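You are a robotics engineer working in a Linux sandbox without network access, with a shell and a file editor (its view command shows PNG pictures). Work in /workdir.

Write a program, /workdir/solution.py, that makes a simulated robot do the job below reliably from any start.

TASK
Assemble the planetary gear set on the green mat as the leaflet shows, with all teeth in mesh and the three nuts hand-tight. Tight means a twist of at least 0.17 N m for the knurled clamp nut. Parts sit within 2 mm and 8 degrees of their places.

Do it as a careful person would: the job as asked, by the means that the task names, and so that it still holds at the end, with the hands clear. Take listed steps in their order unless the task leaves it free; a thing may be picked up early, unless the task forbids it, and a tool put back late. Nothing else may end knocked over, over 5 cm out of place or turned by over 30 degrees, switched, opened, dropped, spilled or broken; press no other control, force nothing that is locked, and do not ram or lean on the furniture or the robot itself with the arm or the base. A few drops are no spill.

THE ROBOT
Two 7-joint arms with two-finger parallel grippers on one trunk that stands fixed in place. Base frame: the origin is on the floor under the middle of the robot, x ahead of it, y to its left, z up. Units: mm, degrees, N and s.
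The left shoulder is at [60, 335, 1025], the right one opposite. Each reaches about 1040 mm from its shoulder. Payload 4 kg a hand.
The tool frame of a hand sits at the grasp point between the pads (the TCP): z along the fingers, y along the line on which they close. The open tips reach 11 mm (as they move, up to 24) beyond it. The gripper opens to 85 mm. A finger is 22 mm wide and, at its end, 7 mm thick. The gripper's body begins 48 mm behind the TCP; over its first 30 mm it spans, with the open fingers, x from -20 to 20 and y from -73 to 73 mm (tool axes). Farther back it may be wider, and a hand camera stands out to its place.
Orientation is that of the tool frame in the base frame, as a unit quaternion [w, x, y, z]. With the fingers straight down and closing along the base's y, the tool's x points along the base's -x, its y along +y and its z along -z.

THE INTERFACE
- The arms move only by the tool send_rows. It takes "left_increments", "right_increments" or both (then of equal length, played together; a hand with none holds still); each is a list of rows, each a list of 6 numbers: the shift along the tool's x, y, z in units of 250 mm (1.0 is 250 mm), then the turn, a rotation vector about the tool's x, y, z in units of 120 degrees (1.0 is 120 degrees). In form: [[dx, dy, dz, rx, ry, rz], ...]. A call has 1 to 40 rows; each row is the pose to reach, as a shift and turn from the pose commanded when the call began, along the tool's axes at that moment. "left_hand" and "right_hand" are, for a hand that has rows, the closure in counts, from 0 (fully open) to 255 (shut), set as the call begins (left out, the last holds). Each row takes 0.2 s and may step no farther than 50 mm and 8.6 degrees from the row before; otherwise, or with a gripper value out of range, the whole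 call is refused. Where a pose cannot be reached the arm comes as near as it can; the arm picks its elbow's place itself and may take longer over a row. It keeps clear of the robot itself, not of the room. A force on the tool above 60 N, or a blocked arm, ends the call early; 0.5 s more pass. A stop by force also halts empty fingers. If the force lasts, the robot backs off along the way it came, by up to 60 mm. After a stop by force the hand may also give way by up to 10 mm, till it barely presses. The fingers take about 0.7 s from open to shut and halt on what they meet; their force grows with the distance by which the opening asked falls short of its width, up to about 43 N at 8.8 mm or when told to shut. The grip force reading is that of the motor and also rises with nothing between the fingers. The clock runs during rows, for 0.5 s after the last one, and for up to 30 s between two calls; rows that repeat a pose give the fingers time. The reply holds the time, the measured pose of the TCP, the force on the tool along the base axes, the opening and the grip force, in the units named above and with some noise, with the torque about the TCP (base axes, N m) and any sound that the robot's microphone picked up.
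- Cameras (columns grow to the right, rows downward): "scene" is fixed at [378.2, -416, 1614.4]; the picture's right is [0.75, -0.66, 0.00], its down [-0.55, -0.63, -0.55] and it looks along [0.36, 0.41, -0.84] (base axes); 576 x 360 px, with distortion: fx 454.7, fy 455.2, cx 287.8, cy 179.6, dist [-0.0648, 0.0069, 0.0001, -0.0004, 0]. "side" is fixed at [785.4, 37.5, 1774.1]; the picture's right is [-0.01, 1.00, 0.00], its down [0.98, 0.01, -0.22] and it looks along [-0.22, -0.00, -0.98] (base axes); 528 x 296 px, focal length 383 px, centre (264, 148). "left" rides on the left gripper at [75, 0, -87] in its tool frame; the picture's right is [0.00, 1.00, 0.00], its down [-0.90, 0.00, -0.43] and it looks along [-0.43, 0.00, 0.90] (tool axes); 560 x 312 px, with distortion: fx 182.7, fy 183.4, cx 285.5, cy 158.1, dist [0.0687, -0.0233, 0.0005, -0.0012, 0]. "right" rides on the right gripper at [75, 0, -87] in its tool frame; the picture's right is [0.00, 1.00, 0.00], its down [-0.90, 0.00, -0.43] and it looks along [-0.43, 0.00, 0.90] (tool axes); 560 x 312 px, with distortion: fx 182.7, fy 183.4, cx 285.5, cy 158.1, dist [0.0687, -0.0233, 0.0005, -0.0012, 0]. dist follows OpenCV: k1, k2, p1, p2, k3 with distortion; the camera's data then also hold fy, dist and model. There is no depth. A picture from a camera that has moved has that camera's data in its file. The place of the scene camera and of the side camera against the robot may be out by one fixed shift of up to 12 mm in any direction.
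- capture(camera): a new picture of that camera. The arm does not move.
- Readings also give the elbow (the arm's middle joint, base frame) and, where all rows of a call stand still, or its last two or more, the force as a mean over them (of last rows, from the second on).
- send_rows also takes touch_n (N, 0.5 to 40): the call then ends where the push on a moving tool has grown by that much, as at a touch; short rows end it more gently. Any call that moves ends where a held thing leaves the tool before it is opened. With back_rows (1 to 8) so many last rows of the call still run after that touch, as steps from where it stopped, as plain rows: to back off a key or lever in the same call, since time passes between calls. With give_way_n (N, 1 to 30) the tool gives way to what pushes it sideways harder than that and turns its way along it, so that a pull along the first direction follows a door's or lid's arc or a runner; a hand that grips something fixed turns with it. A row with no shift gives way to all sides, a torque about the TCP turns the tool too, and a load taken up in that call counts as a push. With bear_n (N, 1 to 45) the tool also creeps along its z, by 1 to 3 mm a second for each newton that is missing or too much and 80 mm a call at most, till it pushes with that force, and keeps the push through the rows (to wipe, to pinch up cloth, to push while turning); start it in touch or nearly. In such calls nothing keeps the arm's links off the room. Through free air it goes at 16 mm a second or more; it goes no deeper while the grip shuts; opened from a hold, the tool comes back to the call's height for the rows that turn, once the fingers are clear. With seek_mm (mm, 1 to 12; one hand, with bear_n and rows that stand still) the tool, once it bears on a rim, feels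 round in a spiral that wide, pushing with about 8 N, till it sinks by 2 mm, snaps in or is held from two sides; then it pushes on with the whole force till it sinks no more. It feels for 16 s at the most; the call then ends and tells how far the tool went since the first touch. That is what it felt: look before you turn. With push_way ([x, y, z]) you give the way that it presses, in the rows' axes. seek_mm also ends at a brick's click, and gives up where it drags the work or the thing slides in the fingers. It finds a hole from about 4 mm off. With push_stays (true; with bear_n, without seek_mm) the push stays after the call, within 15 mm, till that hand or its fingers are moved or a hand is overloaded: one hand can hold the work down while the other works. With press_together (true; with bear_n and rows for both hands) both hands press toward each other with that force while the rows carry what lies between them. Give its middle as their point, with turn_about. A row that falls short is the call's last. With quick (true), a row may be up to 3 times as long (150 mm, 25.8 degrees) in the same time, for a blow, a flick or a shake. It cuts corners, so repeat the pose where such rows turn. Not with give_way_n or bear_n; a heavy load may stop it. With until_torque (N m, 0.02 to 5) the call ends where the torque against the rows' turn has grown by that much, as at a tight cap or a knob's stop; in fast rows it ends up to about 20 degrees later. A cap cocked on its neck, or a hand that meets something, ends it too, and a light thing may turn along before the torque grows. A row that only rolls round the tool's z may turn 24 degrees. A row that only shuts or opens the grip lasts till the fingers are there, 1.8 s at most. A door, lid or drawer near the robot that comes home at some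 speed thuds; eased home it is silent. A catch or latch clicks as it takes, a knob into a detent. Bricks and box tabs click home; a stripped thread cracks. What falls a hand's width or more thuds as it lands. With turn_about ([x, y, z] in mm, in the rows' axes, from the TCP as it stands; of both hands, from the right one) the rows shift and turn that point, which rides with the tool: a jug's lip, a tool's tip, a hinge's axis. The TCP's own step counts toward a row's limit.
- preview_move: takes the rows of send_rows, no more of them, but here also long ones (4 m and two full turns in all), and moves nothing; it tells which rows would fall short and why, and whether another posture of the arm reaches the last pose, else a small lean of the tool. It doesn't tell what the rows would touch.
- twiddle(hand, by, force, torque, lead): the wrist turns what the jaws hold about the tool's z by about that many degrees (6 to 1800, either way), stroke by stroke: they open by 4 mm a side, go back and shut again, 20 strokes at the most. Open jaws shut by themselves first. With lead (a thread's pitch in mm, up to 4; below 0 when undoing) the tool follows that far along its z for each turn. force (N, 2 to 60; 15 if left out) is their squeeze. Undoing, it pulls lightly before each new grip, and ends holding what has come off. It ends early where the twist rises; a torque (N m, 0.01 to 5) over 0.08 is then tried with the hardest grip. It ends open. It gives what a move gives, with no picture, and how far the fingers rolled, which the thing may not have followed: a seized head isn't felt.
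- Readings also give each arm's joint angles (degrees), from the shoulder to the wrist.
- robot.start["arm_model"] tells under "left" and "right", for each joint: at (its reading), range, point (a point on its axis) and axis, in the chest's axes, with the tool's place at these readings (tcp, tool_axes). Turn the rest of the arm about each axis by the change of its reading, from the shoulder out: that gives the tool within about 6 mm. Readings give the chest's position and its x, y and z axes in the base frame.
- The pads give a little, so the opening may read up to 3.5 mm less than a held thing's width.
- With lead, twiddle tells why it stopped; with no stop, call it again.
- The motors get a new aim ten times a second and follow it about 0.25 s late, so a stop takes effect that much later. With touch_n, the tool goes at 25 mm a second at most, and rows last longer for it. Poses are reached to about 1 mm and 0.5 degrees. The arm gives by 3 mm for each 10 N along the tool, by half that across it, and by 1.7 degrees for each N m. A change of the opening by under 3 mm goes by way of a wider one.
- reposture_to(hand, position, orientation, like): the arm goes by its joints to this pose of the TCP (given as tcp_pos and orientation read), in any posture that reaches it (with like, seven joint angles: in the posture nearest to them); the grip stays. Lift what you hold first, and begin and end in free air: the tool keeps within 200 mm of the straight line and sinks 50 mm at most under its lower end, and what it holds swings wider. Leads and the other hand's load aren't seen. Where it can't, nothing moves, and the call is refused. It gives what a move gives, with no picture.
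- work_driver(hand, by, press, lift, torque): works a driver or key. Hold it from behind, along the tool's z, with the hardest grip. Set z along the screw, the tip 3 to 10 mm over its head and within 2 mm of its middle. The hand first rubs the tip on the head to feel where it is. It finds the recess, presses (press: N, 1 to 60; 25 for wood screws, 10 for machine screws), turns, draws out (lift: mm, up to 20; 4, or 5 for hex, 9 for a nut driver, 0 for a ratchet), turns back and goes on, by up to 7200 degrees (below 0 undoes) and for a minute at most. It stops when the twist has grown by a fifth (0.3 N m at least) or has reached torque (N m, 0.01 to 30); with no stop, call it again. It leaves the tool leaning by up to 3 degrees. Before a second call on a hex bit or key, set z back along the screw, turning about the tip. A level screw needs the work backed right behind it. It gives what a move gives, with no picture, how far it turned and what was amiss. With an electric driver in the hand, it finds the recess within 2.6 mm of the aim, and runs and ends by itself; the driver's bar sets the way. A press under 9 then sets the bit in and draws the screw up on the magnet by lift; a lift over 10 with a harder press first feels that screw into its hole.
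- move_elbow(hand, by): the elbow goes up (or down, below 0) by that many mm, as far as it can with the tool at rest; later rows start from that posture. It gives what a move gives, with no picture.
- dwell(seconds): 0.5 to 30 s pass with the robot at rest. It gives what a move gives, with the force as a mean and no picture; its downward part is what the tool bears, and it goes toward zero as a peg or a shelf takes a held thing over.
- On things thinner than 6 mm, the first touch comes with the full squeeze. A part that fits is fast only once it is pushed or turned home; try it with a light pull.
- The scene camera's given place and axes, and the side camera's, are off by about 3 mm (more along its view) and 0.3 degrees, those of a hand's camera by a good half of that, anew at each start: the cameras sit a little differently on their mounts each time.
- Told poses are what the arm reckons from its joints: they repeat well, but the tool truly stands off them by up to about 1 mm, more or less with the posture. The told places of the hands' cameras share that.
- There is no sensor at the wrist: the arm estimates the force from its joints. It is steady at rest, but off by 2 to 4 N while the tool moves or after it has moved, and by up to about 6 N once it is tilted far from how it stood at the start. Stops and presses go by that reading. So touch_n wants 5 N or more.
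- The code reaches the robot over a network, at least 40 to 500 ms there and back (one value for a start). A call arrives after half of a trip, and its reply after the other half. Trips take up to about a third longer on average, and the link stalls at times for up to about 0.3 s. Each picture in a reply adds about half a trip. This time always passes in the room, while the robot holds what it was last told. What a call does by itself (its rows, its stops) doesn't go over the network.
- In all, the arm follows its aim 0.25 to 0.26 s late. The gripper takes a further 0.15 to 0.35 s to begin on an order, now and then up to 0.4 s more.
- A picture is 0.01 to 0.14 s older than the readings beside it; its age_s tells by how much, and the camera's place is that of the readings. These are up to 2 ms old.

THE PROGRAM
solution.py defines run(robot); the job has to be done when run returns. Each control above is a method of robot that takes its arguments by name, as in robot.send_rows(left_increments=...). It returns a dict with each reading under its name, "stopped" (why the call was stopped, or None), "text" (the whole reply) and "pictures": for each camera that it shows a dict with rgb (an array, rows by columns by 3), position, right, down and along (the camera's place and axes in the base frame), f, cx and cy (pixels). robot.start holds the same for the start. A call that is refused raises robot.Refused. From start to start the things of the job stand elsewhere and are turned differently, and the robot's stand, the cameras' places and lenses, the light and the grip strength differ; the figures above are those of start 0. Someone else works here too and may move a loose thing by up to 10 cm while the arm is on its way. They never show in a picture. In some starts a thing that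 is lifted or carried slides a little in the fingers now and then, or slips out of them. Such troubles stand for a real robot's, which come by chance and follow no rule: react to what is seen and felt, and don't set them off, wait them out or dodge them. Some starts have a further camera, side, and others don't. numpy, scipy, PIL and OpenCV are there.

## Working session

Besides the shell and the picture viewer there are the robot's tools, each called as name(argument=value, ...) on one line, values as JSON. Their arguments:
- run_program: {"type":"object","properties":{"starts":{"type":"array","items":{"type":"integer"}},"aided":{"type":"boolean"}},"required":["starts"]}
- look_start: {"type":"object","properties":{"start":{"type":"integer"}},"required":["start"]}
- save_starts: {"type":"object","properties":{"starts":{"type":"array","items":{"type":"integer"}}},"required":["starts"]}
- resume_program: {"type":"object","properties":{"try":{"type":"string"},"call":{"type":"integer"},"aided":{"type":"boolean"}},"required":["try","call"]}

Start 0 reads:
time_s: 0.0
left_tcp_pos: [435.3, 149.0, 1052.8]
left_orientation: [0.001, 0.001, 1.0, 0.001]
left_ft_force: [0.0, 0.0, 0.0]
left_ft_torque: [0.0, 0.0, 0.0]
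left_grip_width: 85.1
left_finger_force: 0.0
left_joint angles: [-4.3, 19.9, -42.2, 86.5, 13.6, 78.7, 141.2]
left_elbow: [198.1, 347.0, 1421.8]
right_tcp_pos: [398.5, -229.0, 1106.8]
right_orientation: [0.001, 0.002, 1.0, 0.001]
right_ft_force: [0.0, 0.0, 0.0]
right_ft_torque: [0.0, 0.0, 0.0]
right_grip_width: 85.1
right_finger_force: 0.0
right_joint angles: [-40.8, 18.0, -76.6, 88.1, 17.5, 87.6, 143.9]
right_elbow: [147.1, -419.0, 1427.1]
chest position: [-0.0, 0.2, 1024.8]
chest axes: [[1.0, 0.0, 0.0], [0.0, 1.0, 0.0], [0.0, 0.0, 1.0]]
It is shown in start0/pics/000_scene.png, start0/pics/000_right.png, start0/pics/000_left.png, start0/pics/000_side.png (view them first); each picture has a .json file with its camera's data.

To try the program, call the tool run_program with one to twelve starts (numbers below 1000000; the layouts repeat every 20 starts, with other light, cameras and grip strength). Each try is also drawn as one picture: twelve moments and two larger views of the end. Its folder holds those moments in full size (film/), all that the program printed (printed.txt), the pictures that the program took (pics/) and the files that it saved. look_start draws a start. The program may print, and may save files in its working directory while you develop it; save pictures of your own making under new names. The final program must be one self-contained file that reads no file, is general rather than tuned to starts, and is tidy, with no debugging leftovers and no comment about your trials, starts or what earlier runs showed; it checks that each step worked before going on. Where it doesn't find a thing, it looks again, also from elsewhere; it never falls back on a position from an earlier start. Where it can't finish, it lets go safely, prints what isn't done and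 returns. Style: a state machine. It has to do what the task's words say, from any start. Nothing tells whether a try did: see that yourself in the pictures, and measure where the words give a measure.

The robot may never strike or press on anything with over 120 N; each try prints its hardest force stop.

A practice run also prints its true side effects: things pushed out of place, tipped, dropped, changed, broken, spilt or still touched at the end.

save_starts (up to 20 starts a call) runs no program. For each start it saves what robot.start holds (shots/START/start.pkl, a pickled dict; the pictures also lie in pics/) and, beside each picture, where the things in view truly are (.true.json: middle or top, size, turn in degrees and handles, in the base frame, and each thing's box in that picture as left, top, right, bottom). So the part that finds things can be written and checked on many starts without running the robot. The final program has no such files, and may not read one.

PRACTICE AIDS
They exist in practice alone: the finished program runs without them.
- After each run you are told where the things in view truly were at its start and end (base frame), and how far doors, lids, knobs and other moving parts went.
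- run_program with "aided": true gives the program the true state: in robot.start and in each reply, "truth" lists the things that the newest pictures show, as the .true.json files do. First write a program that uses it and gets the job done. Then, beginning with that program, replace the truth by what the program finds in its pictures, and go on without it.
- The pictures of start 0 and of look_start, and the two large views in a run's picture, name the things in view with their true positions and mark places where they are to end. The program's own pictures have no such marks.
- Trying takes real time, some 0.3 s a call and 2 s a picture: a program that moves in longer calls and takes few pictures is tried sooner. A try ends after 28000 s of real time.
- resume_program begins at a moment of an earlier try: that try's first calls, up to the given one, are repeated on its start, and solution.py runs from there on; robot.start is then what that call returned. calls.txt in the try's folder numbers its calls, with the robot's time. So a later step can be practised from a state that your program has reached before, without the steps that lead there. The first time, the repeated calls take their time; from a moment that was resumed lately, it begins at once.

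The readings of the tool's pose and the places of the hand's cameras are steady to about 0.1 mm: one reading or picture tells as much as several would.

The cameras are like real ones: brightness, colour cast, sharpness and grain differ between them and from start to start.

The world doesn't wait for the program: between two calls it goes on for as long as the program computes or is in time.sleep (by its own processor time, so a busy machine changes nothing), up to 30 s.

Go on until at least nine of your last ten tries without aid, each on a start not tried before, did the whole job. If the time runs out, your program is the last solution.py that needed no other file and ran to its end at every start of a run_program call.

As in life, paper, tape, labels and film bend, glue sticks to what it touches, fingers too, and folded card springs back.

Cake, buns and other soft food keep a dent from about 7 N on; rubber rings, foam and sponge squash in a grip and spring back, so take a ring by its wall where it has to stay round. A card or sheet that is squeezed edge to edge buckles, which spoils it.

```bash
cd /workdir; ls -laR . | head -100; cat start0/pics/*.json; nproc; free -g; python3 -c "import sys, cv2, scipy, numpy; print(sys.version, cv2.__version__, scipy.__version__, numpy.__version__)"
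```

```text
.:
total 16
drwxr-xr-x  4 agent agent 4096 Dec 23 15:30 .
drwxr-xr-x 22 root  root  4096 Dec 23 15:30 ..
drwxr-xr-x  2 agent agent 4096 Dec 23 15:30 pics
drwxr-xr-x  3 agent agent 4096 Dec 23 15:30 start0

./pics:
total 8
drwxr-xr-x 2 agent agent 4096 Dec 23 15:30 .
drwxr-xr-x 4 agent agent 4096 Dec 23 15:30 ..

./start0:
total 12
drwxr-xr-x 3 agent agent 4096 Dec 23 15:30 .
drwxr-xr-x 4 agent agent 4096 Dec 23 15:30 ..
drwxr-xr-x 2 agent agent 4096 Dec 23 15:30 pics

./start0/pics:
total 1104
drwxr-xr-x 2 agent agent   4096 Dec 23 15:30 .
drwxr-xr-x 3 agent agent   4096 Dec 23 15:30 ..
-rw-r--r-- 1 agent agent    272 Jan  1  1970 000_left.json
-rw-r--r-- 1 agent agent 248833 Jan  1  1970 000_left.png
-rw-r--r-- 1 agent agent    272 Jan  1  1970 000_right.json
-rw-r--r-- 1 agent agent 245375 Jan  1  1970 000_right.png
-rw-r--r-- 1 agent agent    275 Jan  1  1970 000_scene.json
-rw-r--r-- 1 agent agent 342251 Jan  1  1970 000_scene.png
-rw-r--r-- 1 agent agent    190 Jan  1  1970 000_side.json
-rw-r--r-- 1 agent agent 262317 Jan  1  1970 000_side.png
{"position": [360.5, 148.5, 1139.8], "right": [0.0015, 1.0, 0.0002], "down": [0.9019, -0.0014, 0.4321], "along": [0.4321, -0.0005, -0.9019], "f": 182.7, "cx": 285.5, "cy": 158.1, "fy": 183.4, "dist": [0.0687, -0.0233, 0.0005, -0.0012, 0], "model": "radial", "age_s": 0.08}{"position": [324.0, -229.1, 1194.5], "right": [0.0026, 1.0, 0.0007], "down": [0.9024, -0.0026, 0.431], "along": [0.431, -0.0005, -0.9024], "f": 182.7, "cx": 285.5, "cy": 158.1, "fy": 183.4, "dist": [0.0687, -0.0233, 0.0005, -0.0012, 0], "model": "radial", "age_s": 0.086}{"position": [378.2, -416.0, 1614.4], "right": [0.7523, -0.6588, 0.0], "down": [-0.5515, -0.6298, -0.547], "along": [0.3604, 0.4115, -0.8371], "f": 454.7, "cx": 287.8, "cy": 179.6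, "fy": 455.2, "dist": [-0.0648, 0.0069, 0.0001, -0.0004, 0], "model": "radial", "age_s": 0.085}{"position": [785.4, 37.5, 1774.1], "right": [-0.0059, 1.0, 0.0], "down": [0.9753, 0.0057, -0.221], "along": [-0.221, -0.0013, -0.9753], "f": 383.4, "cx": 264.0, "cy": 148.0, "age_s": 0.093}2
               total        used        free      shared  buff/cache   available
Mem:               3           0           3           0           0           3
Swap:              0           0           0
3.13.15 (main, Aug  5 2026, 12:25:43) [GCC 15.3.0] 4.12.0 1.16.1 2.3.5
```

View /workdir/start0/pics/000_scene.png

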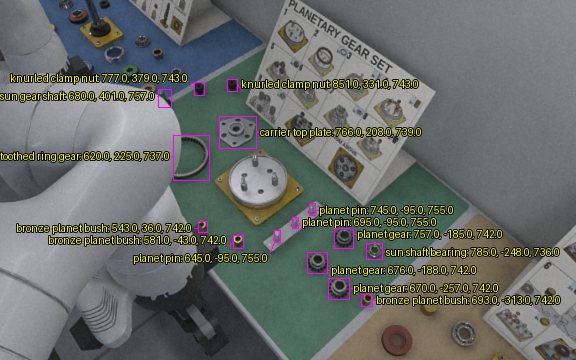

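View /workdir/start0/pics/000_right.png

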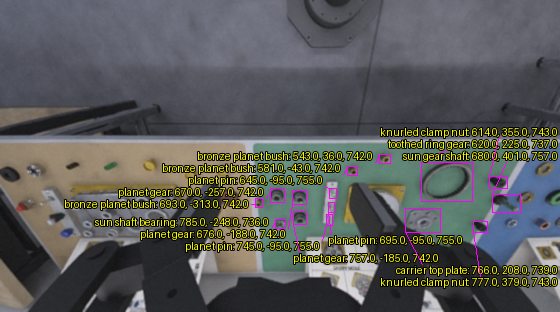

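View /workdir/start0/pics/000_left.png

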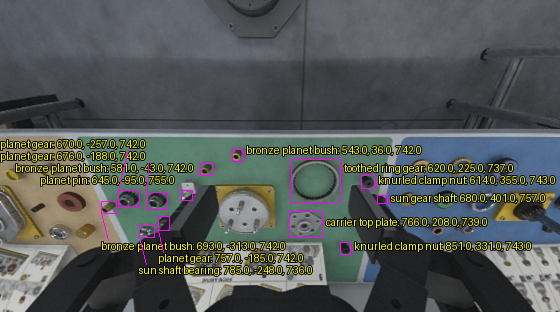

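View /workdir/start0/pics/000_side.png

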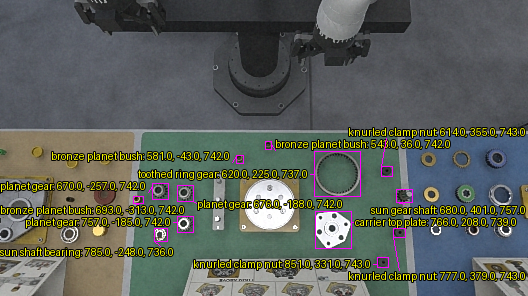

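save_starts(starts=[0,1,2,3,4,5,6,7,8,9,10,11,12,13,14,15,16,17,18,19])

```text
shots/0: start.pkl, pics/000_scene.true.json, pics/000_right.true.json, pics/000_left.true.json, pics/000_side.true.json
shots/1: start.pkl, pics/000_scene.true.json, pics/000_right.true.json, pics/000_left.true.json, pics/000_side.true.json
shots/2: start.pkl, pics/000_scene.true.json, pics/000_right.true.json, pics/000_left.true.json, pics/000_side.true.json
shots/3: start.pkl, pics/000_scene.true.json, pics/000_right.true.json, pics/000_left.true.json, pics/000_side.true.json
shots/4: start.pkl, pics/000_scene.true.json, pics/000_right.true.json, pics/000_left.true.json, pics/000_side.true.json
shots/5: start.pkl, pics/000_scene.true.json, pics/000_right.true.json, pics/000_left.true.json, pics/000_side.true.json
shots/6: start.pkl, pics/000_scene.true.json, pics/000_right.true.json, pics/000_left.true.json, pics/000_side.true.json
shots/7: start.pkl, pics/000_scene.true.json, pics/000_right.true.json, pics/000_left.true.json, pics/000_side.true.json
shots/8: start.pkl, pics/000_scene.true.json, pics/000_right.true.json, pics/000_left.true.json, pics/000_side.true.json
shots/9: start.pkl, pics/000_scene.true.json, pics/000_right.true.json, pics/000_left.true.json, pics/000_side.true.json
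shots/10: start.pkl, pics/000_scene.true.json, pics/000_right.true.json, pics/000_left.true.json, pics/000_side.true.json
shots/11: start.pkl, pics/000_scene.true.json, pics/000_right.true.json, pics/000_left.true.json, pics/000_side.true.json
shots/12: start.pkl, pics/000_scene.true.json, pics/000_right.true.json, pics/000_left.true.json, pics/000_side.true.json
shots/13: start.pkl, pics/000_scene.true.json, pics/000_right.true.json, pics/000_left.true.json, pics/000_side.true.json
shots/14: start.pkl, pics/000_scene.true.json, pics/000_right.true.json, pics/000_left.true.json, pics/000_side.true.json
shots/15: start.pkl, pics/000_scene.true.json, pics/000_right.true.json, pics/000_left.true.json, pics/000_side.true.json
shots/16: start.pkl, pics/000_scene.true.json, pics/000_right.true.json, pics/000_left.true.json, pics/000_side.true.json
shots/17: start.pkl, pics/000_scene.true.json, pics/000_right.true.json, pics/000_left.true.json, pics/000_side.true.json
shots/18: start.pkl, pics/000_scene.true.json, pics/000_right.true.json, pics/000_left.true.json, pics/000_side.true.json
shots/19: start.pkl, pics/000_scene.true.json, pics/000_right.true.json, pics/000_left.true.json, pics/000_side.true.json
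```

```bash
cd /workdir; ls -R shots/0; cat shots/0/pics/000_side.true.json; echo; python3 -c "
import pickle
d=pickle.load(open('shots/0/start.pkl','rb'))
for k,v in d.items():
    if k=='pictures':
        for c,p in v.items(): print(c,{a:(b if a!='rgb' else b.shape) for a,b in p.items()})
    else: print(k,v)
"
```

```text
shots/0:
pics
start.pkl

shots/0/pics:
000_left.json
000_left.png
000_left.true.json
000_right.json
000_right.png
000_right.true.json
000_scene.json
000_scene.png
000_scene.true.json
000_side.json
000_side.png
000_side.true.json
{"time_s": 0.0, "things": [{"name": "toothed ring gear", "centre": [620.0, 225.0, 737.0], "size": [123.0, 124.0, 14.0], "yaw": -128.0, "tilt": 0, "foot_top_z": [730.0, 744.0], "box": [314, 151, 360, 196]}, {"name": "planet pin", "centre": [645.0, -95.0, 755.0], "size": [12.0, 12.0, 42.0], "yaw": 137.0, "tilt": 0, "foot_top_z": [734.0, 776.0]}, {"name": "bronze planet bush", "centre": [581.0, -43.0, 742.0], "size": [18.0, 18.0, 24.0], "yaw": -151.0, "tilt": 0, "foot_top_z": [730.0, 754.0], "box": [236, 155, 243, 163]}, {"name": "planet gear", "centre": [676.0, -188.0, 742.0], "size": [41.0, 41.0, 24.0], "yaw": 94.0, "tilt": 0, "foot_top_z": [730.0, 754.0], "box": [177, 185, 193, 201]}, {"name": "planet pin", "centre": [695.0, -95.0, 755.0], "size": [12.0, 12.0, 42.0], "yaw": -13.0, "tilt": 0, "foot_top_z": [734.0, 776.0]}, {"name": "bronze planet bush", "centre": [693.0, -313.0, 742.0], "size": [18.0, 18.0, 24.0], "yaw": 144.0, "tilt": 0, "foot_top_z": [730.0, 754.0], "box": [133, 196, 143, 203]}, {"name": "planet gear", "centre": [670.0, -257.0, 742.0], "size": [41.0, 41.0, 24.0], "yaw": -11.0, "tilt": 0, "foot_top_z": [730.0, 754.0], "box": [152, 183, 168, 199]}, {"name": "planet pin", "centre": [745.0, -95.0, 755.0], "size":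 [12.0, 12.0, 42.0], "yaw": 85.0, "tilt": 0, "foot_top_z": [734.0, 776.0]}, {"name": "bronze planet bush", "centre": [543.0, 36.0, 742.0], "size": [18.0, 18.0, 24.0], "yaw": -176.0, "tilt": 0, "foot_top_z": [730.0, 754.0], "box": [265, 141, 271, 149]}, {"name": "planet gear", "centre": [757.0, -185.0, 742.0], "size": [41.0, 41.0, 24.0], "yaw": 154.0, "tilt": 0, "foot_top_z": [730.0, 754.0], "box": [177, 216, 193, 232]}, {"name": "sun gear shaft", "centre": [680.0, 401.0, 757.0], "size": [34.0, 34.0, 54.0], "yaw": 67.0, "tilt": 0, "foot_top_z": [730.0, 784.0], "box": [396, 189, 412, 202]}, {"name": "carrier top plate", "centre": [766.0, 208.0, 739.0], "size": [94.0, 99.0, 18.0], "yaw": -164.0, "tilt": 0, "foot_top_z": [730.0, 748.0], "box": [315, 211, 351, 248]}, {"name": "sun shaft bearing", "centre": [785.0, -248.0, 736.0], "size": [32.0, 32.0, 13.0], "yaw": -161.0, "tilt": 0, "foot_top_z": [730.0, 743.0], "box": [154, 228, 167, 241]}, {"name": "knurled clamp nut", "centre": [614.0, 355.0, 743.0], "size": [25.0, 25.0, 26.0], "yaw": -14.0, "tilt": 0, "foot_top_z": [730.0, 756.0], "box": [381, 166, 392, 176]}, {"name": "knurled clamp nut", "centre": [851.0, 331.0, 743.0], "size": [25.0, 25.0, 26.0], "yaw": 10.0, "tilt": 0, "foot_top_z": [730.0, 756.0], "box": [377, 257, 388, 267]}, {"name": "knurled clamp nut", "centre": [777.0, 379.0, 743.0], "size": [25.0, 25.0, 26.0], "yaw": 31.0, "tilt": 0, "foot_top_z": [730.0, 756.0], "box": [393, 228, 405, 237]}]}
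stopped None
text time_s: 0.0
left_tcp_pos: [435.3, 149.0, 1052.8]
left_orientation: [0.001, 0.001, 1.0, 0.001]
left_ft_force: [0.0, 0.0, 0.0]
left_ft_torque: [0.0, 0.0, 0.0]
left_grip_width: 85.1
left_finger_force: 0.0
left_joint angles: [-4.3, 19.9, -42.2, 86.5, 13.6, 78.7, 141.2]
left_elbow: [198.1, 347.0, 1421.8]
right_tcp_pos: [398.5, -229.0, 1106.8]
right_orientation: [0.001, 0.002, 1.0, 0.001]
right_ft_force: [0.0, 0.0, 0.0]
right_ft_torque: [0.0, 0.0, 0.0]
right_grip_width: 85.1
right_finger_force: 0.0
right_joint angles: [-40.8, 18.0, -76.6, 88.1, 17.5, 87.6, 143.9]
right_elbow: [147.1, -419.0, 1427.1]
chest position: [-0.0, 0.2, 1024.8]
chest axes: [[1.0, 0.0, 0.0], [0.0, 1.0, 0.0], [0.0, 0.0, 1.0]]
time_s 0.0
left_tcp_pos [435.3, 149.0, 1052.8]
left_orientation [0.001, 0.001, 1.0, 0.001]
left_ft_force [0.0, 0.0, 0.0]
left_ft_torque [0.0, 0.0, 0.0]
left_grip_width 85.1
left_finger_force 0.0
left_joint angles [-4.3, 19.9, -42.2, 86.5, 13.6, 78.7, 141.2]
left_elbow [198.1, 347.0, 1421.8]
right_tcp_pos [398.5, -229.0, 1106.8]
right_orientation [0.001, 0.002, 1.0, 0.001]
right_ft_force [0.0, 0.0, 0.0]
right_ft_torque [0.0, 0.0, 0.0]
right_grip_width 85.1
right_finger_force 0.0
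right_joint angles [-40.8, 18.0, -76.6, 88.1, 17.5, 87.6, 143.9]
right_elbow [147.1, -419.0, 1427.1]
chest position [-0.0, 0.2, 1024.8]
chest axes [[1.0, 0.0, 0.0], [0.0, 1.0, 0.0], [0.0, 0.0, 1.0]]
scene {'position': array([ 378.2, -416. , 1614.4]), 'right': array([ 0.7523, -0.6588,  0.    ]), 'down': array([-0.5515, -0.6298, -0.547 ]), 'along': array([ 0.3604,  0.4115, -0.8371]), 'f': 454.7, 'cx': 287.8, 'cy': 179.6, 'fy': 455.2, 'dist': array([-0.0648,  0.0069,  0.0001, -0.0004,  0.    ]), 'model': 'radial', 'age_s': 0.085, 'rgb': (360, 576, 3)}
right {'position': array([ 324. , -229.1, 1194.5]), 'right': array([2.6e-03, 1.0e+00, 7.0e-04]), 'down': array([ 0.9024, -0.0026,  0.431 ]), 'along': array([ 4.310e-01, -5.000e-04, -9.024e-01]), 'f': 182.7, 'cx': 285.5, 'cy': 158.1, 'fy': 183.4, 'dist': array([ 0.0687, -0.0233,  0.0005, -0.0012,  0.    ]), 'model': 'radial', 'age_s': 0.086, 'rgb': (312, 560, 3)}
left {'position': array([ 360.5,  148.5, 1139.8]), 'right': array([1.5e-03, 1.0e+00, 2.0e-04]), 'down': array([ 0.9019, -0.0014,  0.4321]), 'along': array([ 4.321e-01, -5.000e-04, -9.019e-01]), 'f': 182.7, 'cx': 285.5, 'cy': 158.1, 'fy': 183.4, 'dist': array([ 0.0687, -0.0233,  0.0005, -0.0012,  0.    ]), 'model': 'radial', 'age_s': 0.08, 'rgb': (312, 560, 3)}
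side {'position': array([ 785.4,   37.5, 1774.1]), 'right': array([-0.0059,  1.    ,  0.    ]), 'down': array([ 0.9753,  0.0057, -0.221 ]), 'along': array([-0.221 , -0.0013, -0.9753]), 'f': 383.4, 'cx': 264.0, 'cy': 148.0, 'age_s': 0.093, 'rgb': (296, 528, 3)}
arm_model {'left': {'at': [-4.27, 19.85, -42.18, 86.55, 13.58, 78.7, 141.24], 'range': [[-175.0, 175.0], [-126.0, 126.0], [-175.0, 175.0], [2.0, 145.0], [-175.0, 175.0], [-117.0, 117.0], [-175.0, 175.0]], 'point': [[60.0, 330.0, -128.4], [59.6, 335.4, 0.0], [130.4, 347.0, 197.9], [197.9, 347.3, 397.2], [353.5, 214.1, 358.1], [434.4, 148.8, 337.5], [434.7, 148.9, 170.0]], 'axis': [[0.0, 0.0, -1.0], [-0.0744, 0.9972, 0.0], [0.3386, 0.0253, 0.9406], [0.5747, 0.786, -0.228], [0.7641, -0.6151, -0.1946], [0.6275, 0.7786, 0.0024], [0.0026, 0.001, -1.0]], 'slides': [False, False, False, False, False, False, False], 'tcp': [435.0, 149.0, 28.0], 'tool_axes': [[-1.0, 0.0019, -0.0026], [0.0019, 1.0, 0.001], [0.0026, 0.001, -1.0]]}, 'right': {'at': [-40.78, 18.03, -76.64, 88.08, 17.52, 87.64, 143.91], 'range': [[-175.0, 175.0], [-126.0, 126.0], [-175.0, 175.0], [2.0, 145.0], [-175.0, 175.0], [-117.0, 117.0], [-175.0, 175.0]], 'point': [[60.0, -330.0, -128.4], [56.5, -334.1, 0.0], [101.6, -381.4, 200.0], [147.5, -419.0, 402.0], [312.6, -291.9, 395.7], [398.3, -229.7, 391.5], [398.3, -229.3, 224.0]], 'axis': [[0.0, 0.0, 1.0], [0.6532, 0.7572, 0.0], [-0.2344, 0.2022, -0.9509], [-0.5496, 0.7793, 0.3012], [-0.8093, -0.5861, 0.0396], [-0.5865, 0.8099, 0.0004], [-0.0011, -0.0013, 1.0]], 'slides': [False, False, False, False, False, False, False], 'tcp': [398.5, -229.1, 82.0], 'tool_axes': [[-1.0, 0.0031, -0.0011], [0.0031, 1.0, 0.0013], [0.0011, 0.0013, -1.0]]}}
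```

```bash
cd /workdir; mkdir -p v; python3 -c "
from PIL import Image
import numpy as np
im=Image.open('shots/0/pics/000_scene.png'); im.resize((576*3,360*3),Image.LANCZOS).save('v/a.png')
im=Image.open('shots/0/pics/000_side.png'); im.resize((528*3,296*3),Image.LANCZOS).save('v/b.png')
W=Image.new('RGB',(576*3,360*4))
for i in range(12):
    W.paste(Image.open(f'shots/{i}/pics/000_scene.png'),((i%3)*576,(i//3)*360))
W.save('v/c.png')
"; for i in $(seq 0 19); do ls shots/$i/pics | grep png | tr '\n' ' '; echo; done
```

```text
000_left.png 000_right.png 000_scene.png 000_side.png 
000_left.png 000_right.png 000_scene.png 000_side.png 
000_left.png 000_right.png 000_scene.png 000_side.png 
000_left.png 000_right.png 000_scene.png 000_side.png 
000_left.png 000_right.png 000_scene.png 000_side.png 
000_left.png 000_right.png 000_scene.png 000_side.png 
000_left.png 000_right.png 000_scene.png 000_side.png 
000_left.png 000_right.png 000_scene.png 000_side.png 
000_left.png 000_right.png 000_scene.png 000_side.png 
000_left.png 000_right.png 000_scene.png 000_side.png 
000_left.png 000_right.png 000_scene.png 000_side.png 
000_left.png 000_right.png 000_scene.png 000_side.png 
000_left.png 000_right.png 000_scene.png 000_side.png 
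000_left.png 000_right.png 000_scene.png 000_side.png 
000_left.png 000_right.png 000_scene.png 000_side.png 
000_left.png 000_right.png 000_scene.png 000_side.png 
000_left.png 000_right.png 000_scene.png 000_side.png 
000_left.png 000_right.png 000_scene.png 000_side.png 
000_left.png 000_right.png 000_scene.png 000_side.png 
000_left.png 000_right.png 000_scene.png 000_side.png 
```

View /workdir/v/a.png

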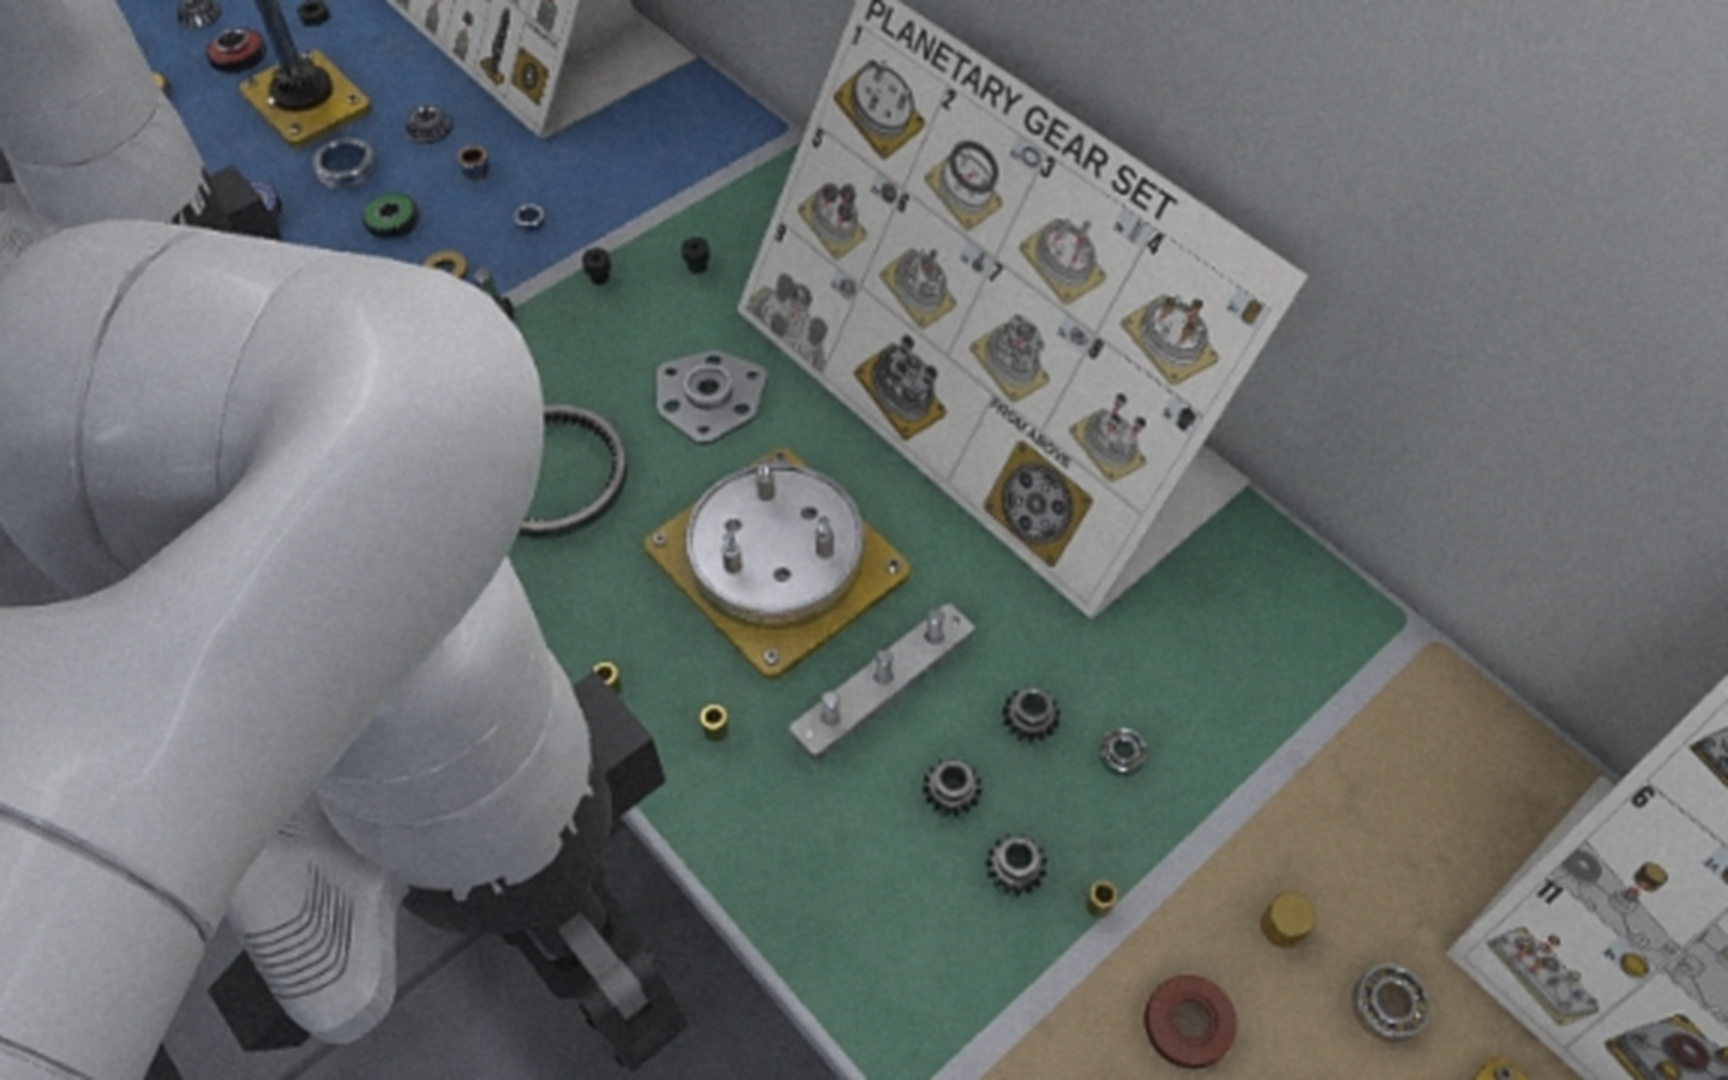

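View /workdir/v/b.png

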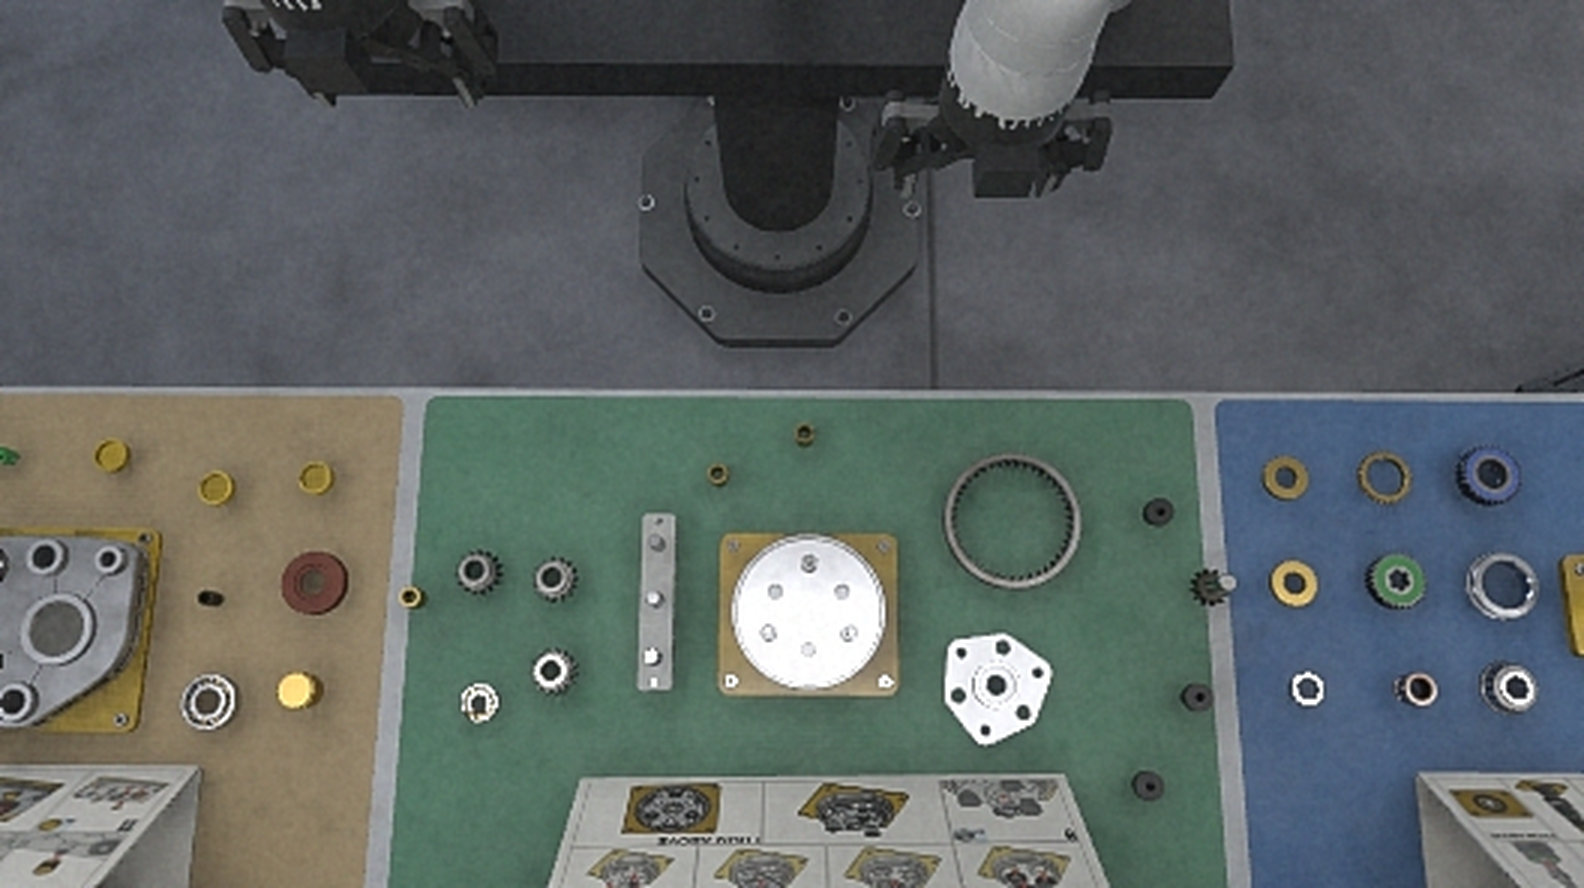

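View /workdir/v/c.png

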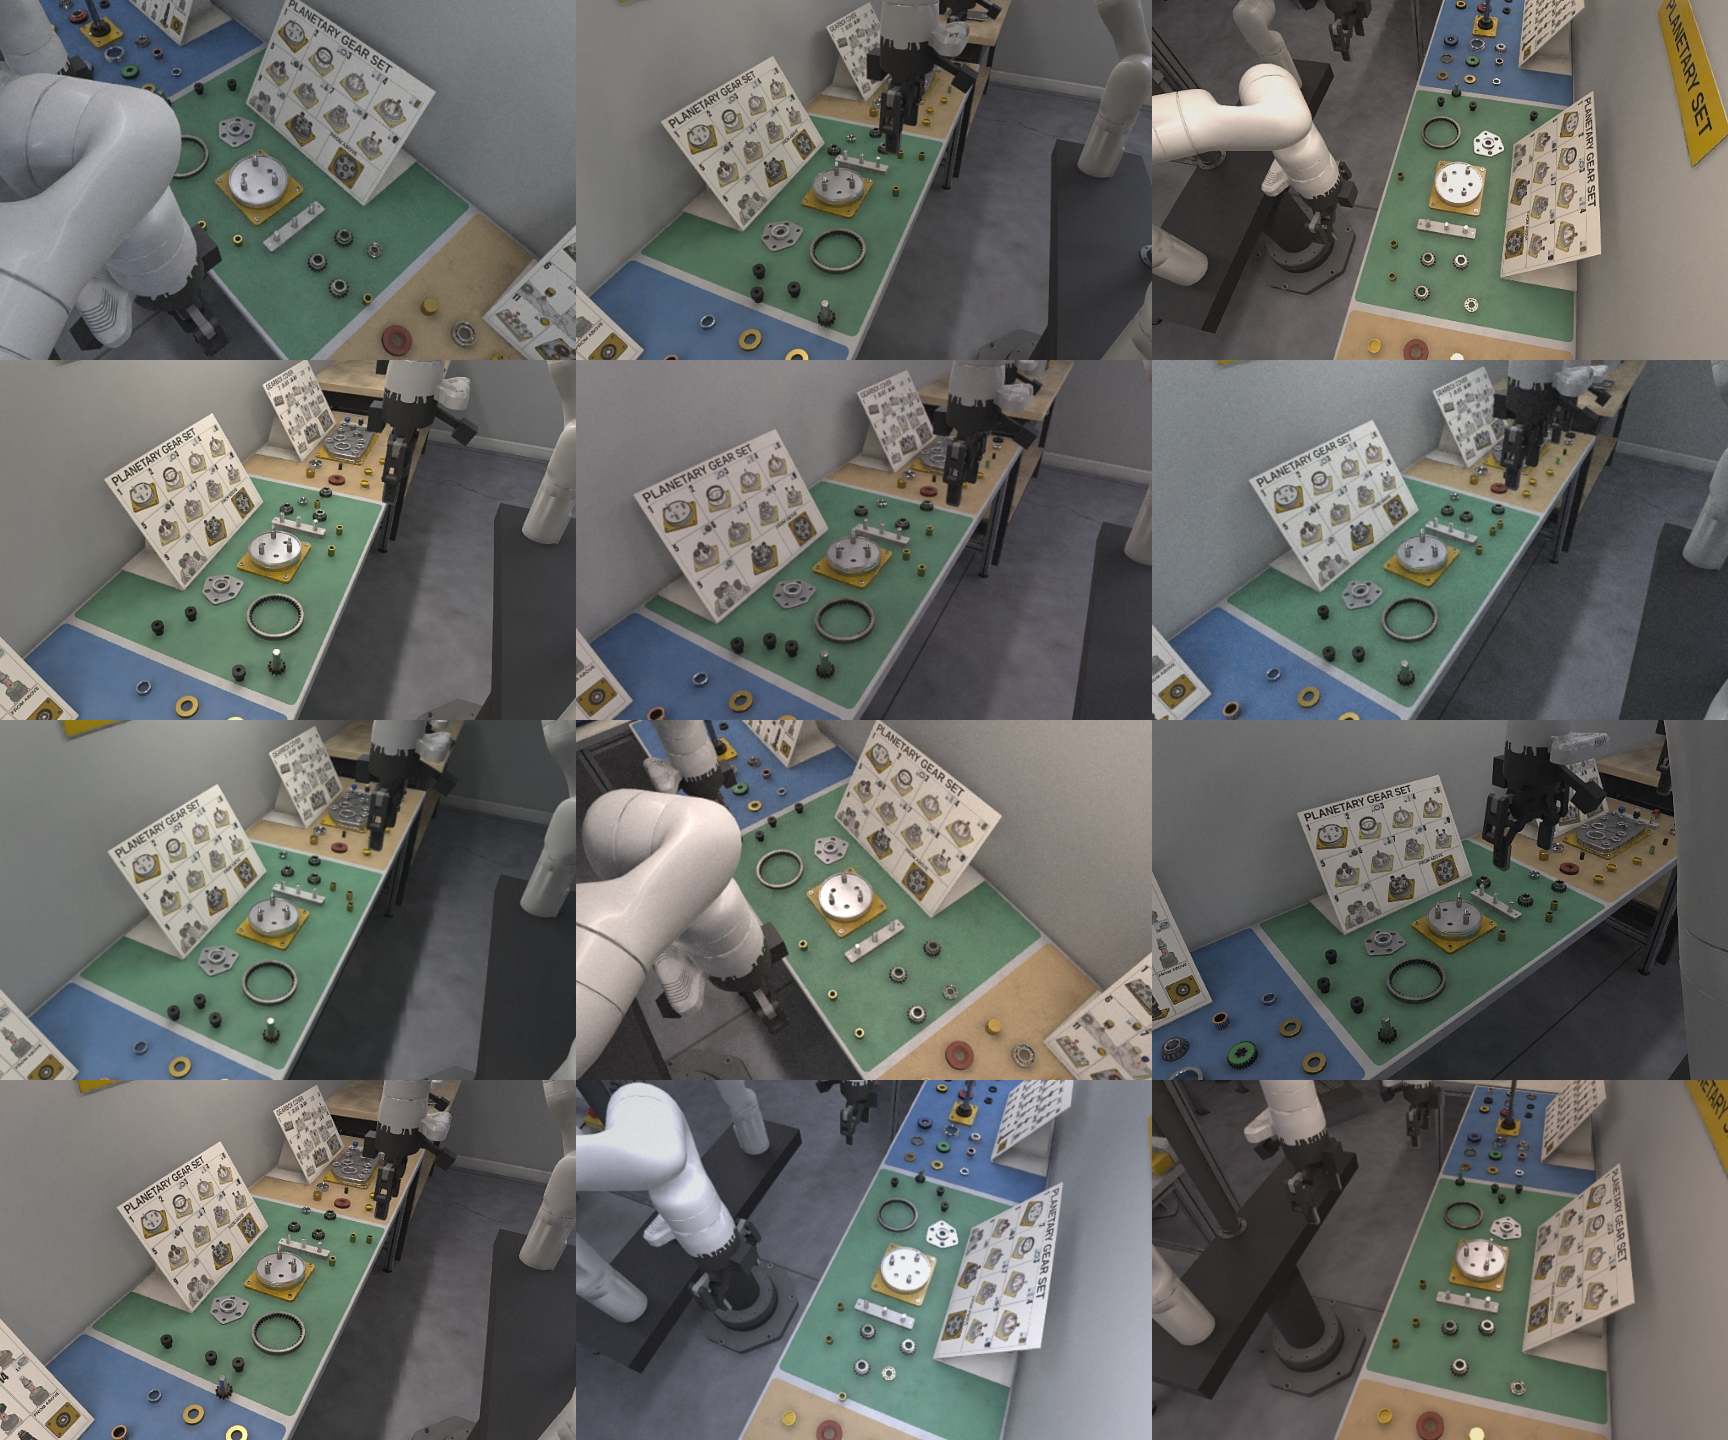

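```bash
cd /workdir; python3 -c "
import json,glob,pickle
for s in range(20):
    T={}
    for f in glob.glob(f'shots/{s}/pics/*.true.json'):
        for t in json.load(open(f))['things']:
            T[(t['name'],tuple(t['centre']))]=t
    d=pickle.load(open(f'shots/{s}/start.pkl','rb'))
    print(s,d['left_tcp_pos'],d['right_tcp_pos'],d['chest position'], d['pictures']['side']['position'])
    out={}
    for k in sorted(T): out.setdefault(k[0].split()[-1]+k[0].split()[0][0],[]).append(tuple(int(v) for v in k[1][:2])+((int(T[k]['yaw']),) if k[0].split()[-1] in('plate',) else ()))
    print('   ',out, set(t['foot_top_z'][0] for t in T.values()))
"
```

```text
0 [435.3, 149.0, 1052.8] [398.5, -229.0, 1106.8] [-0.0, 0.2, 1024.8] [ 785.4   37.5 1774.1]
    {'bushb': [(543, 36), (581, -43), (693, -313)], 'platec': [(766, 208, -164)], 'nutk': [(614, 355), (777, 379), (851, 331)], 'gearp': [(670, -257), (676, -188), (757, -185)], 'pinp': [(645, -95), (695, -95), (745, -95)], 'shafts': [(680, 401)], 'bearings': [(785, -248)], 'geart': [(620, 225)]} {730.0, 734.0}
1 [487.7, 239.6, 1073.8] [498.3, -219.5, 1060.3] [0.1, -0.0, 1024.8] [ 319.9  -75.6 1714.8]
    {'bushb': [(544, -199), (563, -12), (606, -184)], 'platec': [(764, 232, -170)], 'nutk': [(652, 359), (713, 397), (742, 347)], 'gearp': [(662, -198), (720, -277), (801, -134)], 'pinp': [(645, -95), (695, -95), (745, -95)], 'shafts': [(568, 386)], 'bearings': [(781, -217)], 'geart': [(620, 225)]} {730.0, 734.0}
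2 [426.0, 172.3, 1089.5] [500.5, -212.7, 1000.9] [0.0, -0.0, 1024.8] [ 440.2  103.3 1772.8]
    {'bushb': [(535, 42), (568, -163), (586, -247)], 'platec': [(770, 211, -163)], 'nutk': [(597, 346), (704, 345), (904, 341)], 'gearp': [(663, -185), (665, -270), (747, -176)], 'pinp': [(645, -95), (695, -95), (745, -95)], 'shafts': [(640, 401)], 'bearings': [(789, -278)], 'geart': [(620, 225)]} {730.0, 734.0}
3 [427.2, 170.4, 1077.1] [499.4, -214.3, 1060.8] [0.1, 0.1, 1024.7] [ 455.5   70.4 1797.7]
    {'bushb': [(576, -27), (584, -123), (686, -229)], 'platec': [(771, 197, -168)], 'nutk': [(620, 386), (785, 298), (827, 358)], 'gearp': [(659, -172), (686, -306), (762, -166)], 'pinp': [(645, -95), (695, -95), (745, -95)], 'shafts': [(564, 341)], 'bearings': [(735, -230)], 'geart': [(620, 225)]} {730.0, 734.0}
4 [434.5, 151.2, 1051.8] [484.1, -247.6, 1031.5] [0.0, 0.0, 1024.8] [ 169.1  273.  2050.8]
    {'bushb': [(541, 3), (588, -172), (599, -39)], 'platec': [(766, 208, -164)], 'nutk': [(664, 347), (712, 352), (759, 391)], 'gearp': [(648, -305), (669, -173), (806, -183)], 'pinp': [(645, -95), (695, -95), (745, -95)], 'shafts': [(585, 354)], 'bearings': [(775, -257)], 'geart': [(620, 225)]} {730.0, 734.0}
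5 [441.2, 128.5, 1099.8] [477.0, -261.8, 1023.7] [-0.0, 0.1, 1024.7] [ 424.5 -225.5 1719.5]
    {'bushb': [(589, -202), (590, -62), (594, -159)], 'platec': [(764, 221, -172)], 'nutk': [(651, 361), (702, 391), (791, 314)], 'gearp': [(627, -276), (695, -191), (760, -191)], 'pinp': [(645, -95), (695, -95), (745, -95)], 'shafts': [(543, 352)], 'bearings': [(781, -277)], 'geart': [(620, 225)]} {730.0, 734.0}
6 [442.0, 125.7, 1104.6] [477.1, -261.6, 1059.6] [0.0, -0.1, 1024.8] [ 424.8  137.9 1780.6]
    {'bushb': [(541, -103), (560, -152), (617, -172)], 'platec': [(766, 218, -166)], 'nutk': [(668, 367), (724, 342), (756, 390)], 'gearp': [(683, -187), (722, -283), (774, -189)], 'pinp': [(645, -95), (695, -95), (745, -95)], 'shafts': [(554, 343)], 'bearings': [(831, -274)], 'geart': [(620, 225)]} {730.0, 734.0}
7 [514.3, 174.4, 1022.9] [414.8, -199.4, 1078.7] [0.2, 0.1, 1024.8] [ 494.2  151.5 2135.3]
    {'bushb': [(539, -250), (540, -148), (551, -7)], 'platec': [(766, 208, -164)], 'nutk': [(629, 353), (683, 380), (773, 380)], 'gearp': [(663, -288), (687, -193), (792, -188)], 'pinp': [(645, -95), (695, -95), (745, -95)], 'shafts': [(572, 386)], 'bearings': [(754, -293)], 'geart': [(620, 225)]} {730.0, 734.0}
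8 [427.0, 170.4, 1090.9] [397.0, -232.7, 1107.1] [-0.2, 0.0, 1024.9] [ 391.3  226.7 1734.5]
    {'bushb': [(568, -154), (590, -205), (596, -11)], 'platec': [(766, 208, -164)], 'nutk': [(633, 357), (723, 381), (790, 327)], 'gearp': [(638, -293), (656, -170), (792, -152)], 'pinp': [(645, -95), (695, -95), (745, -95)], 'shafts': [(545, 351)], 'bearings': [(725, -294)], 'geart': [(620, 225)]} {730.0, 734.0}
9 [445.4, 113.9, 1064.0] [492.0, -231.7, 1057.2] [0.2, 0.0, 1024.8] [ 238.   124.3 2099.2]
    {'bushb': [(531, -221), (579, -206), (596, -70)], 'platec': [(766, 208, -164)], 'nutk': [(653, 347), (714, 357), (830, 362)], 'gearp': [(683, -182), (689, -305), (768, -188)], 'pinp': [(645, -95), (695, -95), (745, -95)], 'shafts': [(650, 409)], 'bearings': [(776, -302)], 'geart': [(620, 225)]} {730.0, 734.0}
10 [498.7, 215.1, 1026.8] [476.7, -261.9, 1065.2] [0.0, 0.0, 1024.9] [ 304.2 -120.1 1710.7]
    {'bushb': [(583, -119), (593, -211), (677, -323)], 'platec': [(766, 208, -164)], 'nutk': [(571, 340), (718, 359), (747, 303)], 'gearp': [(673, -154), (692, -242), (779, -154)], 'pinp': [(645, -95), (695, -95), (745, -95)], 'shafts': [(641, 393)], 'bearings': [(757, -233)], 'geart': [(620, 225)]} {730.0, 734.0}
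11 [497.1, 220.2, 1002.9] [427.9, -167.1, 1083.4] [0.1, 0.1, 1024.9] [ 270.7  299.9 2090. ]
    {'bushb': [(555, -246), (571, -67), (586, -182)], 'platec': [(759, 202, 179)], 'nutk': [(698, 366), (727, 320), (776, 383)], 'gearp': [(669, -175), (712, -268), (755, -155)], 'pinp': [(645, -95), (695, -95), (745, -95)], 'shafts': [(577, 383)], 'bearings': [(844, -285)], 'geart': [(620, 225)]} {730.0, 734.0}
12 [432.5, 155.8, 1063.5] [484.2, -248.4, 1077.8] [0.0, -0.0, 1024.6] [ 402.1   95.4 1735.5]
    {'bushb': [(548, -126), (588, -276), (595, -9)], 'platec': [(766, 208, -164)], 'nutk': [(686, 385), (741, 368), (788, 312)], 'gearp': [(642, -248), (666, -172), (748, -168)], 'pinp': [(645, -95), (695, -95), (745, -95)], 'shafts': [(601, 338)], 'bearings': [(742, -243)], 'geart': [(620, 225)]} {730.0, 734.0}
13 [497.2, 219.1, 1032.2] [464.3, -282.7, 1023.1] [-0.0, -0.0, 1024.8] [ 399.1 -126.5 1729.6]
    {'bushb': [(537, 21), (548, -193), (626, -308)], 'platec': [(766, 208, -164)], 'nutk': [(543, 354), (662, 362), (715, 360)], 'gearp': [(631, -172), (698, -185), (712, -297)], 'pinp': [(645, -95), (695, -95), (745, -95)], 'shafts': [(596, 352)], 'bearings': [(921, -231)], 'geart': [(611, 225)]} {730.0, 734.0}
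14 [514.5, 174.0, 1021.7] [488.8, -238.0, 1066.6] [-0.1, -0.1, 1024.8] [ 436.6  -37.  1764.1]
    {'bushb': [(577, -219), (579, -150), (584, -64)], 'platec': [(765, 198, -167)], 'nutk': [(732, 386), (739, 330), (843, 314)], 'gearp': [(658, -264), (666, -172), (746, -200)], 'pinp': [(645, -95), (695, -95), (745, -95)], 'shafts': [(560, 364)], 'bearings': [(779, -282)], 'geart': [(620, 225)]} {730.0, 734.0}
15 [508.9, 190.9, 1035.5] [478.7, -256.7, 1027.7] [-0.0, 0.1, 1024.8] [ 599.8 -119.8 1776.7]
    {'bushb': [(535, 25), (597, -209), (653, -226)], 'platec': [(763, 228, -177)], 'nutk': [(674, 376), (740, 341), (746, 390)], 'gearp': [(668, -168), (670, -296), (746, -184)], 'pinp': [(645, -95), (695, -95), (745, -95)], 'shafts': [(587, 350)], 'bearings': [(841, -228)], 'geart': [(620, 225)]} {730.0, 734.0}
16 [499.5, 214.3, 1033.8] [498.2, -217.1, 1063.2] [-0.2, 0.0, 1024.6] [ 353.4  261.5 1742.7]
    {'bushb': [(563, -144), (577, -186), (684, -311)], 'platec': [(765, 214, -170)], 'nutk': [(646, 360), (740, 308), (780, 389)], 'gearp': [(626, -268), (650, -160), (787, -178)], 'pinp': [(645, -95), (695, -95), (745, -95)], 'shafts': [(587, 370)], 'bearings': [(745, -250)], 'geart': [(620, 225)]} {730.0, 734.0}
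17 [496.7, 220.7, 1028.7] [472.0, -268.4, 1034.8] [-0.0, 0.1, 1024.8] [ 409.8 -127.9 1755. ]
    {'bushb': [(543, -24), (555, -132), (666, -304)], 'platec': [(766, 208, -164)], 'nutk': [(673, 385), (731, 318), (786, 316)], 'gearp': [(653, -167), (726, -276), (760, -198)], 'pinp': [(645, -95), (695, -95), (745, -95)], 'shafts': [(569, 345)], 'bearings': [(799, -274)], 'geart': [(604, 224)]} {730.0, 734.0}
18 [438.8, 138.4, 1051.5] [504.4, -201.3, 1029.4] [-0.0, 0.1, 1024.7] [ 176.4  290.9 2069.1]
    {'bushb': [(532, -274), (538, -129), (582, 41)], 'platec': [(774, 237, 179)], 'nutk': [(645, 340), (732, 355), (781, 341)], 'gearp': [(629, -260), (684, -184), (753, -177)], 'pinp': [(645, -95), (695, -95), (745, -95)], 'shafts': [(559, 385)], 'bearings': [(827, -302)], 'geart': [(611, 225)]} {730.0, 734.0}
19 [441.9, 127.5, 1084.2] [470.7, -271.6, 1057.8] [-0.1, 0.0, 1024.8] [ 6.9540e+02 -1.4000e+00  2.1311e+03]
    {'bushb': [(546, 14), (562, -127), (599, -212)], 'platec': [(768, 213, -162)], 'nutk': [(722, 393), (730, 346), (828, 310)], 'gearp': [(676, -183), (703, -262), (759, -175)], 'pinp': [(645, -95), (695, -95), (745, -95)], 'shafts': [(549, 375)], 'bearings': [(775, -269)], 'geart': [(620, 225)]} {730.0, 734.0}
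```

look_start(start=3)

```text
time_s: 0.0
left_tcp_pos: [427.2, 170.4, 1077.1]
left_orientation: [0.0, 0.0, 1.0, 0.0]
left_ft_force: [0.0, 0.0, 0.0]
left_ft_torque: [0.0, 0.0, 0.0]
left_grip_width: 85.1
left_finger_force: 0.0
left_joint angles: [-4.8, 15.8, -37.5, 85.7, 9.6, 81.7, 147.0]
left_elbow: [170.0, 345.9, 1431.1]
right_tcp_pos: [499.4, -214.3, 1060.8]
right_orientation: [0.0, 0.0, 1.0, 0.0]
right_ft_force: [0.0, 0.0, 0.0]
right_ft_torque: [0.0, 0.0, 0.0]
right_grip_width: 85.1
right_finger_force: 0.0
right_joint angles: [-17.2, 28.2, -52.5, 77.9, 22.1, 84.4, 146.0]
right_elbow: [242.9, -395.0, 1398.1]
chest position: [0.1, 0.1, 1024.7]
chest axes: [[1.0, 0.0, 0.0], [0.0, 1.0, 0.0], [0.0, 0.0, 1.0]]
pictures: runs/002_start3/pics/000_scene.png, runs/002_start3/pics/000_right.png, runs/002_start3/pics/000_left.png, runs/002_start3/pics/000_side.png
```

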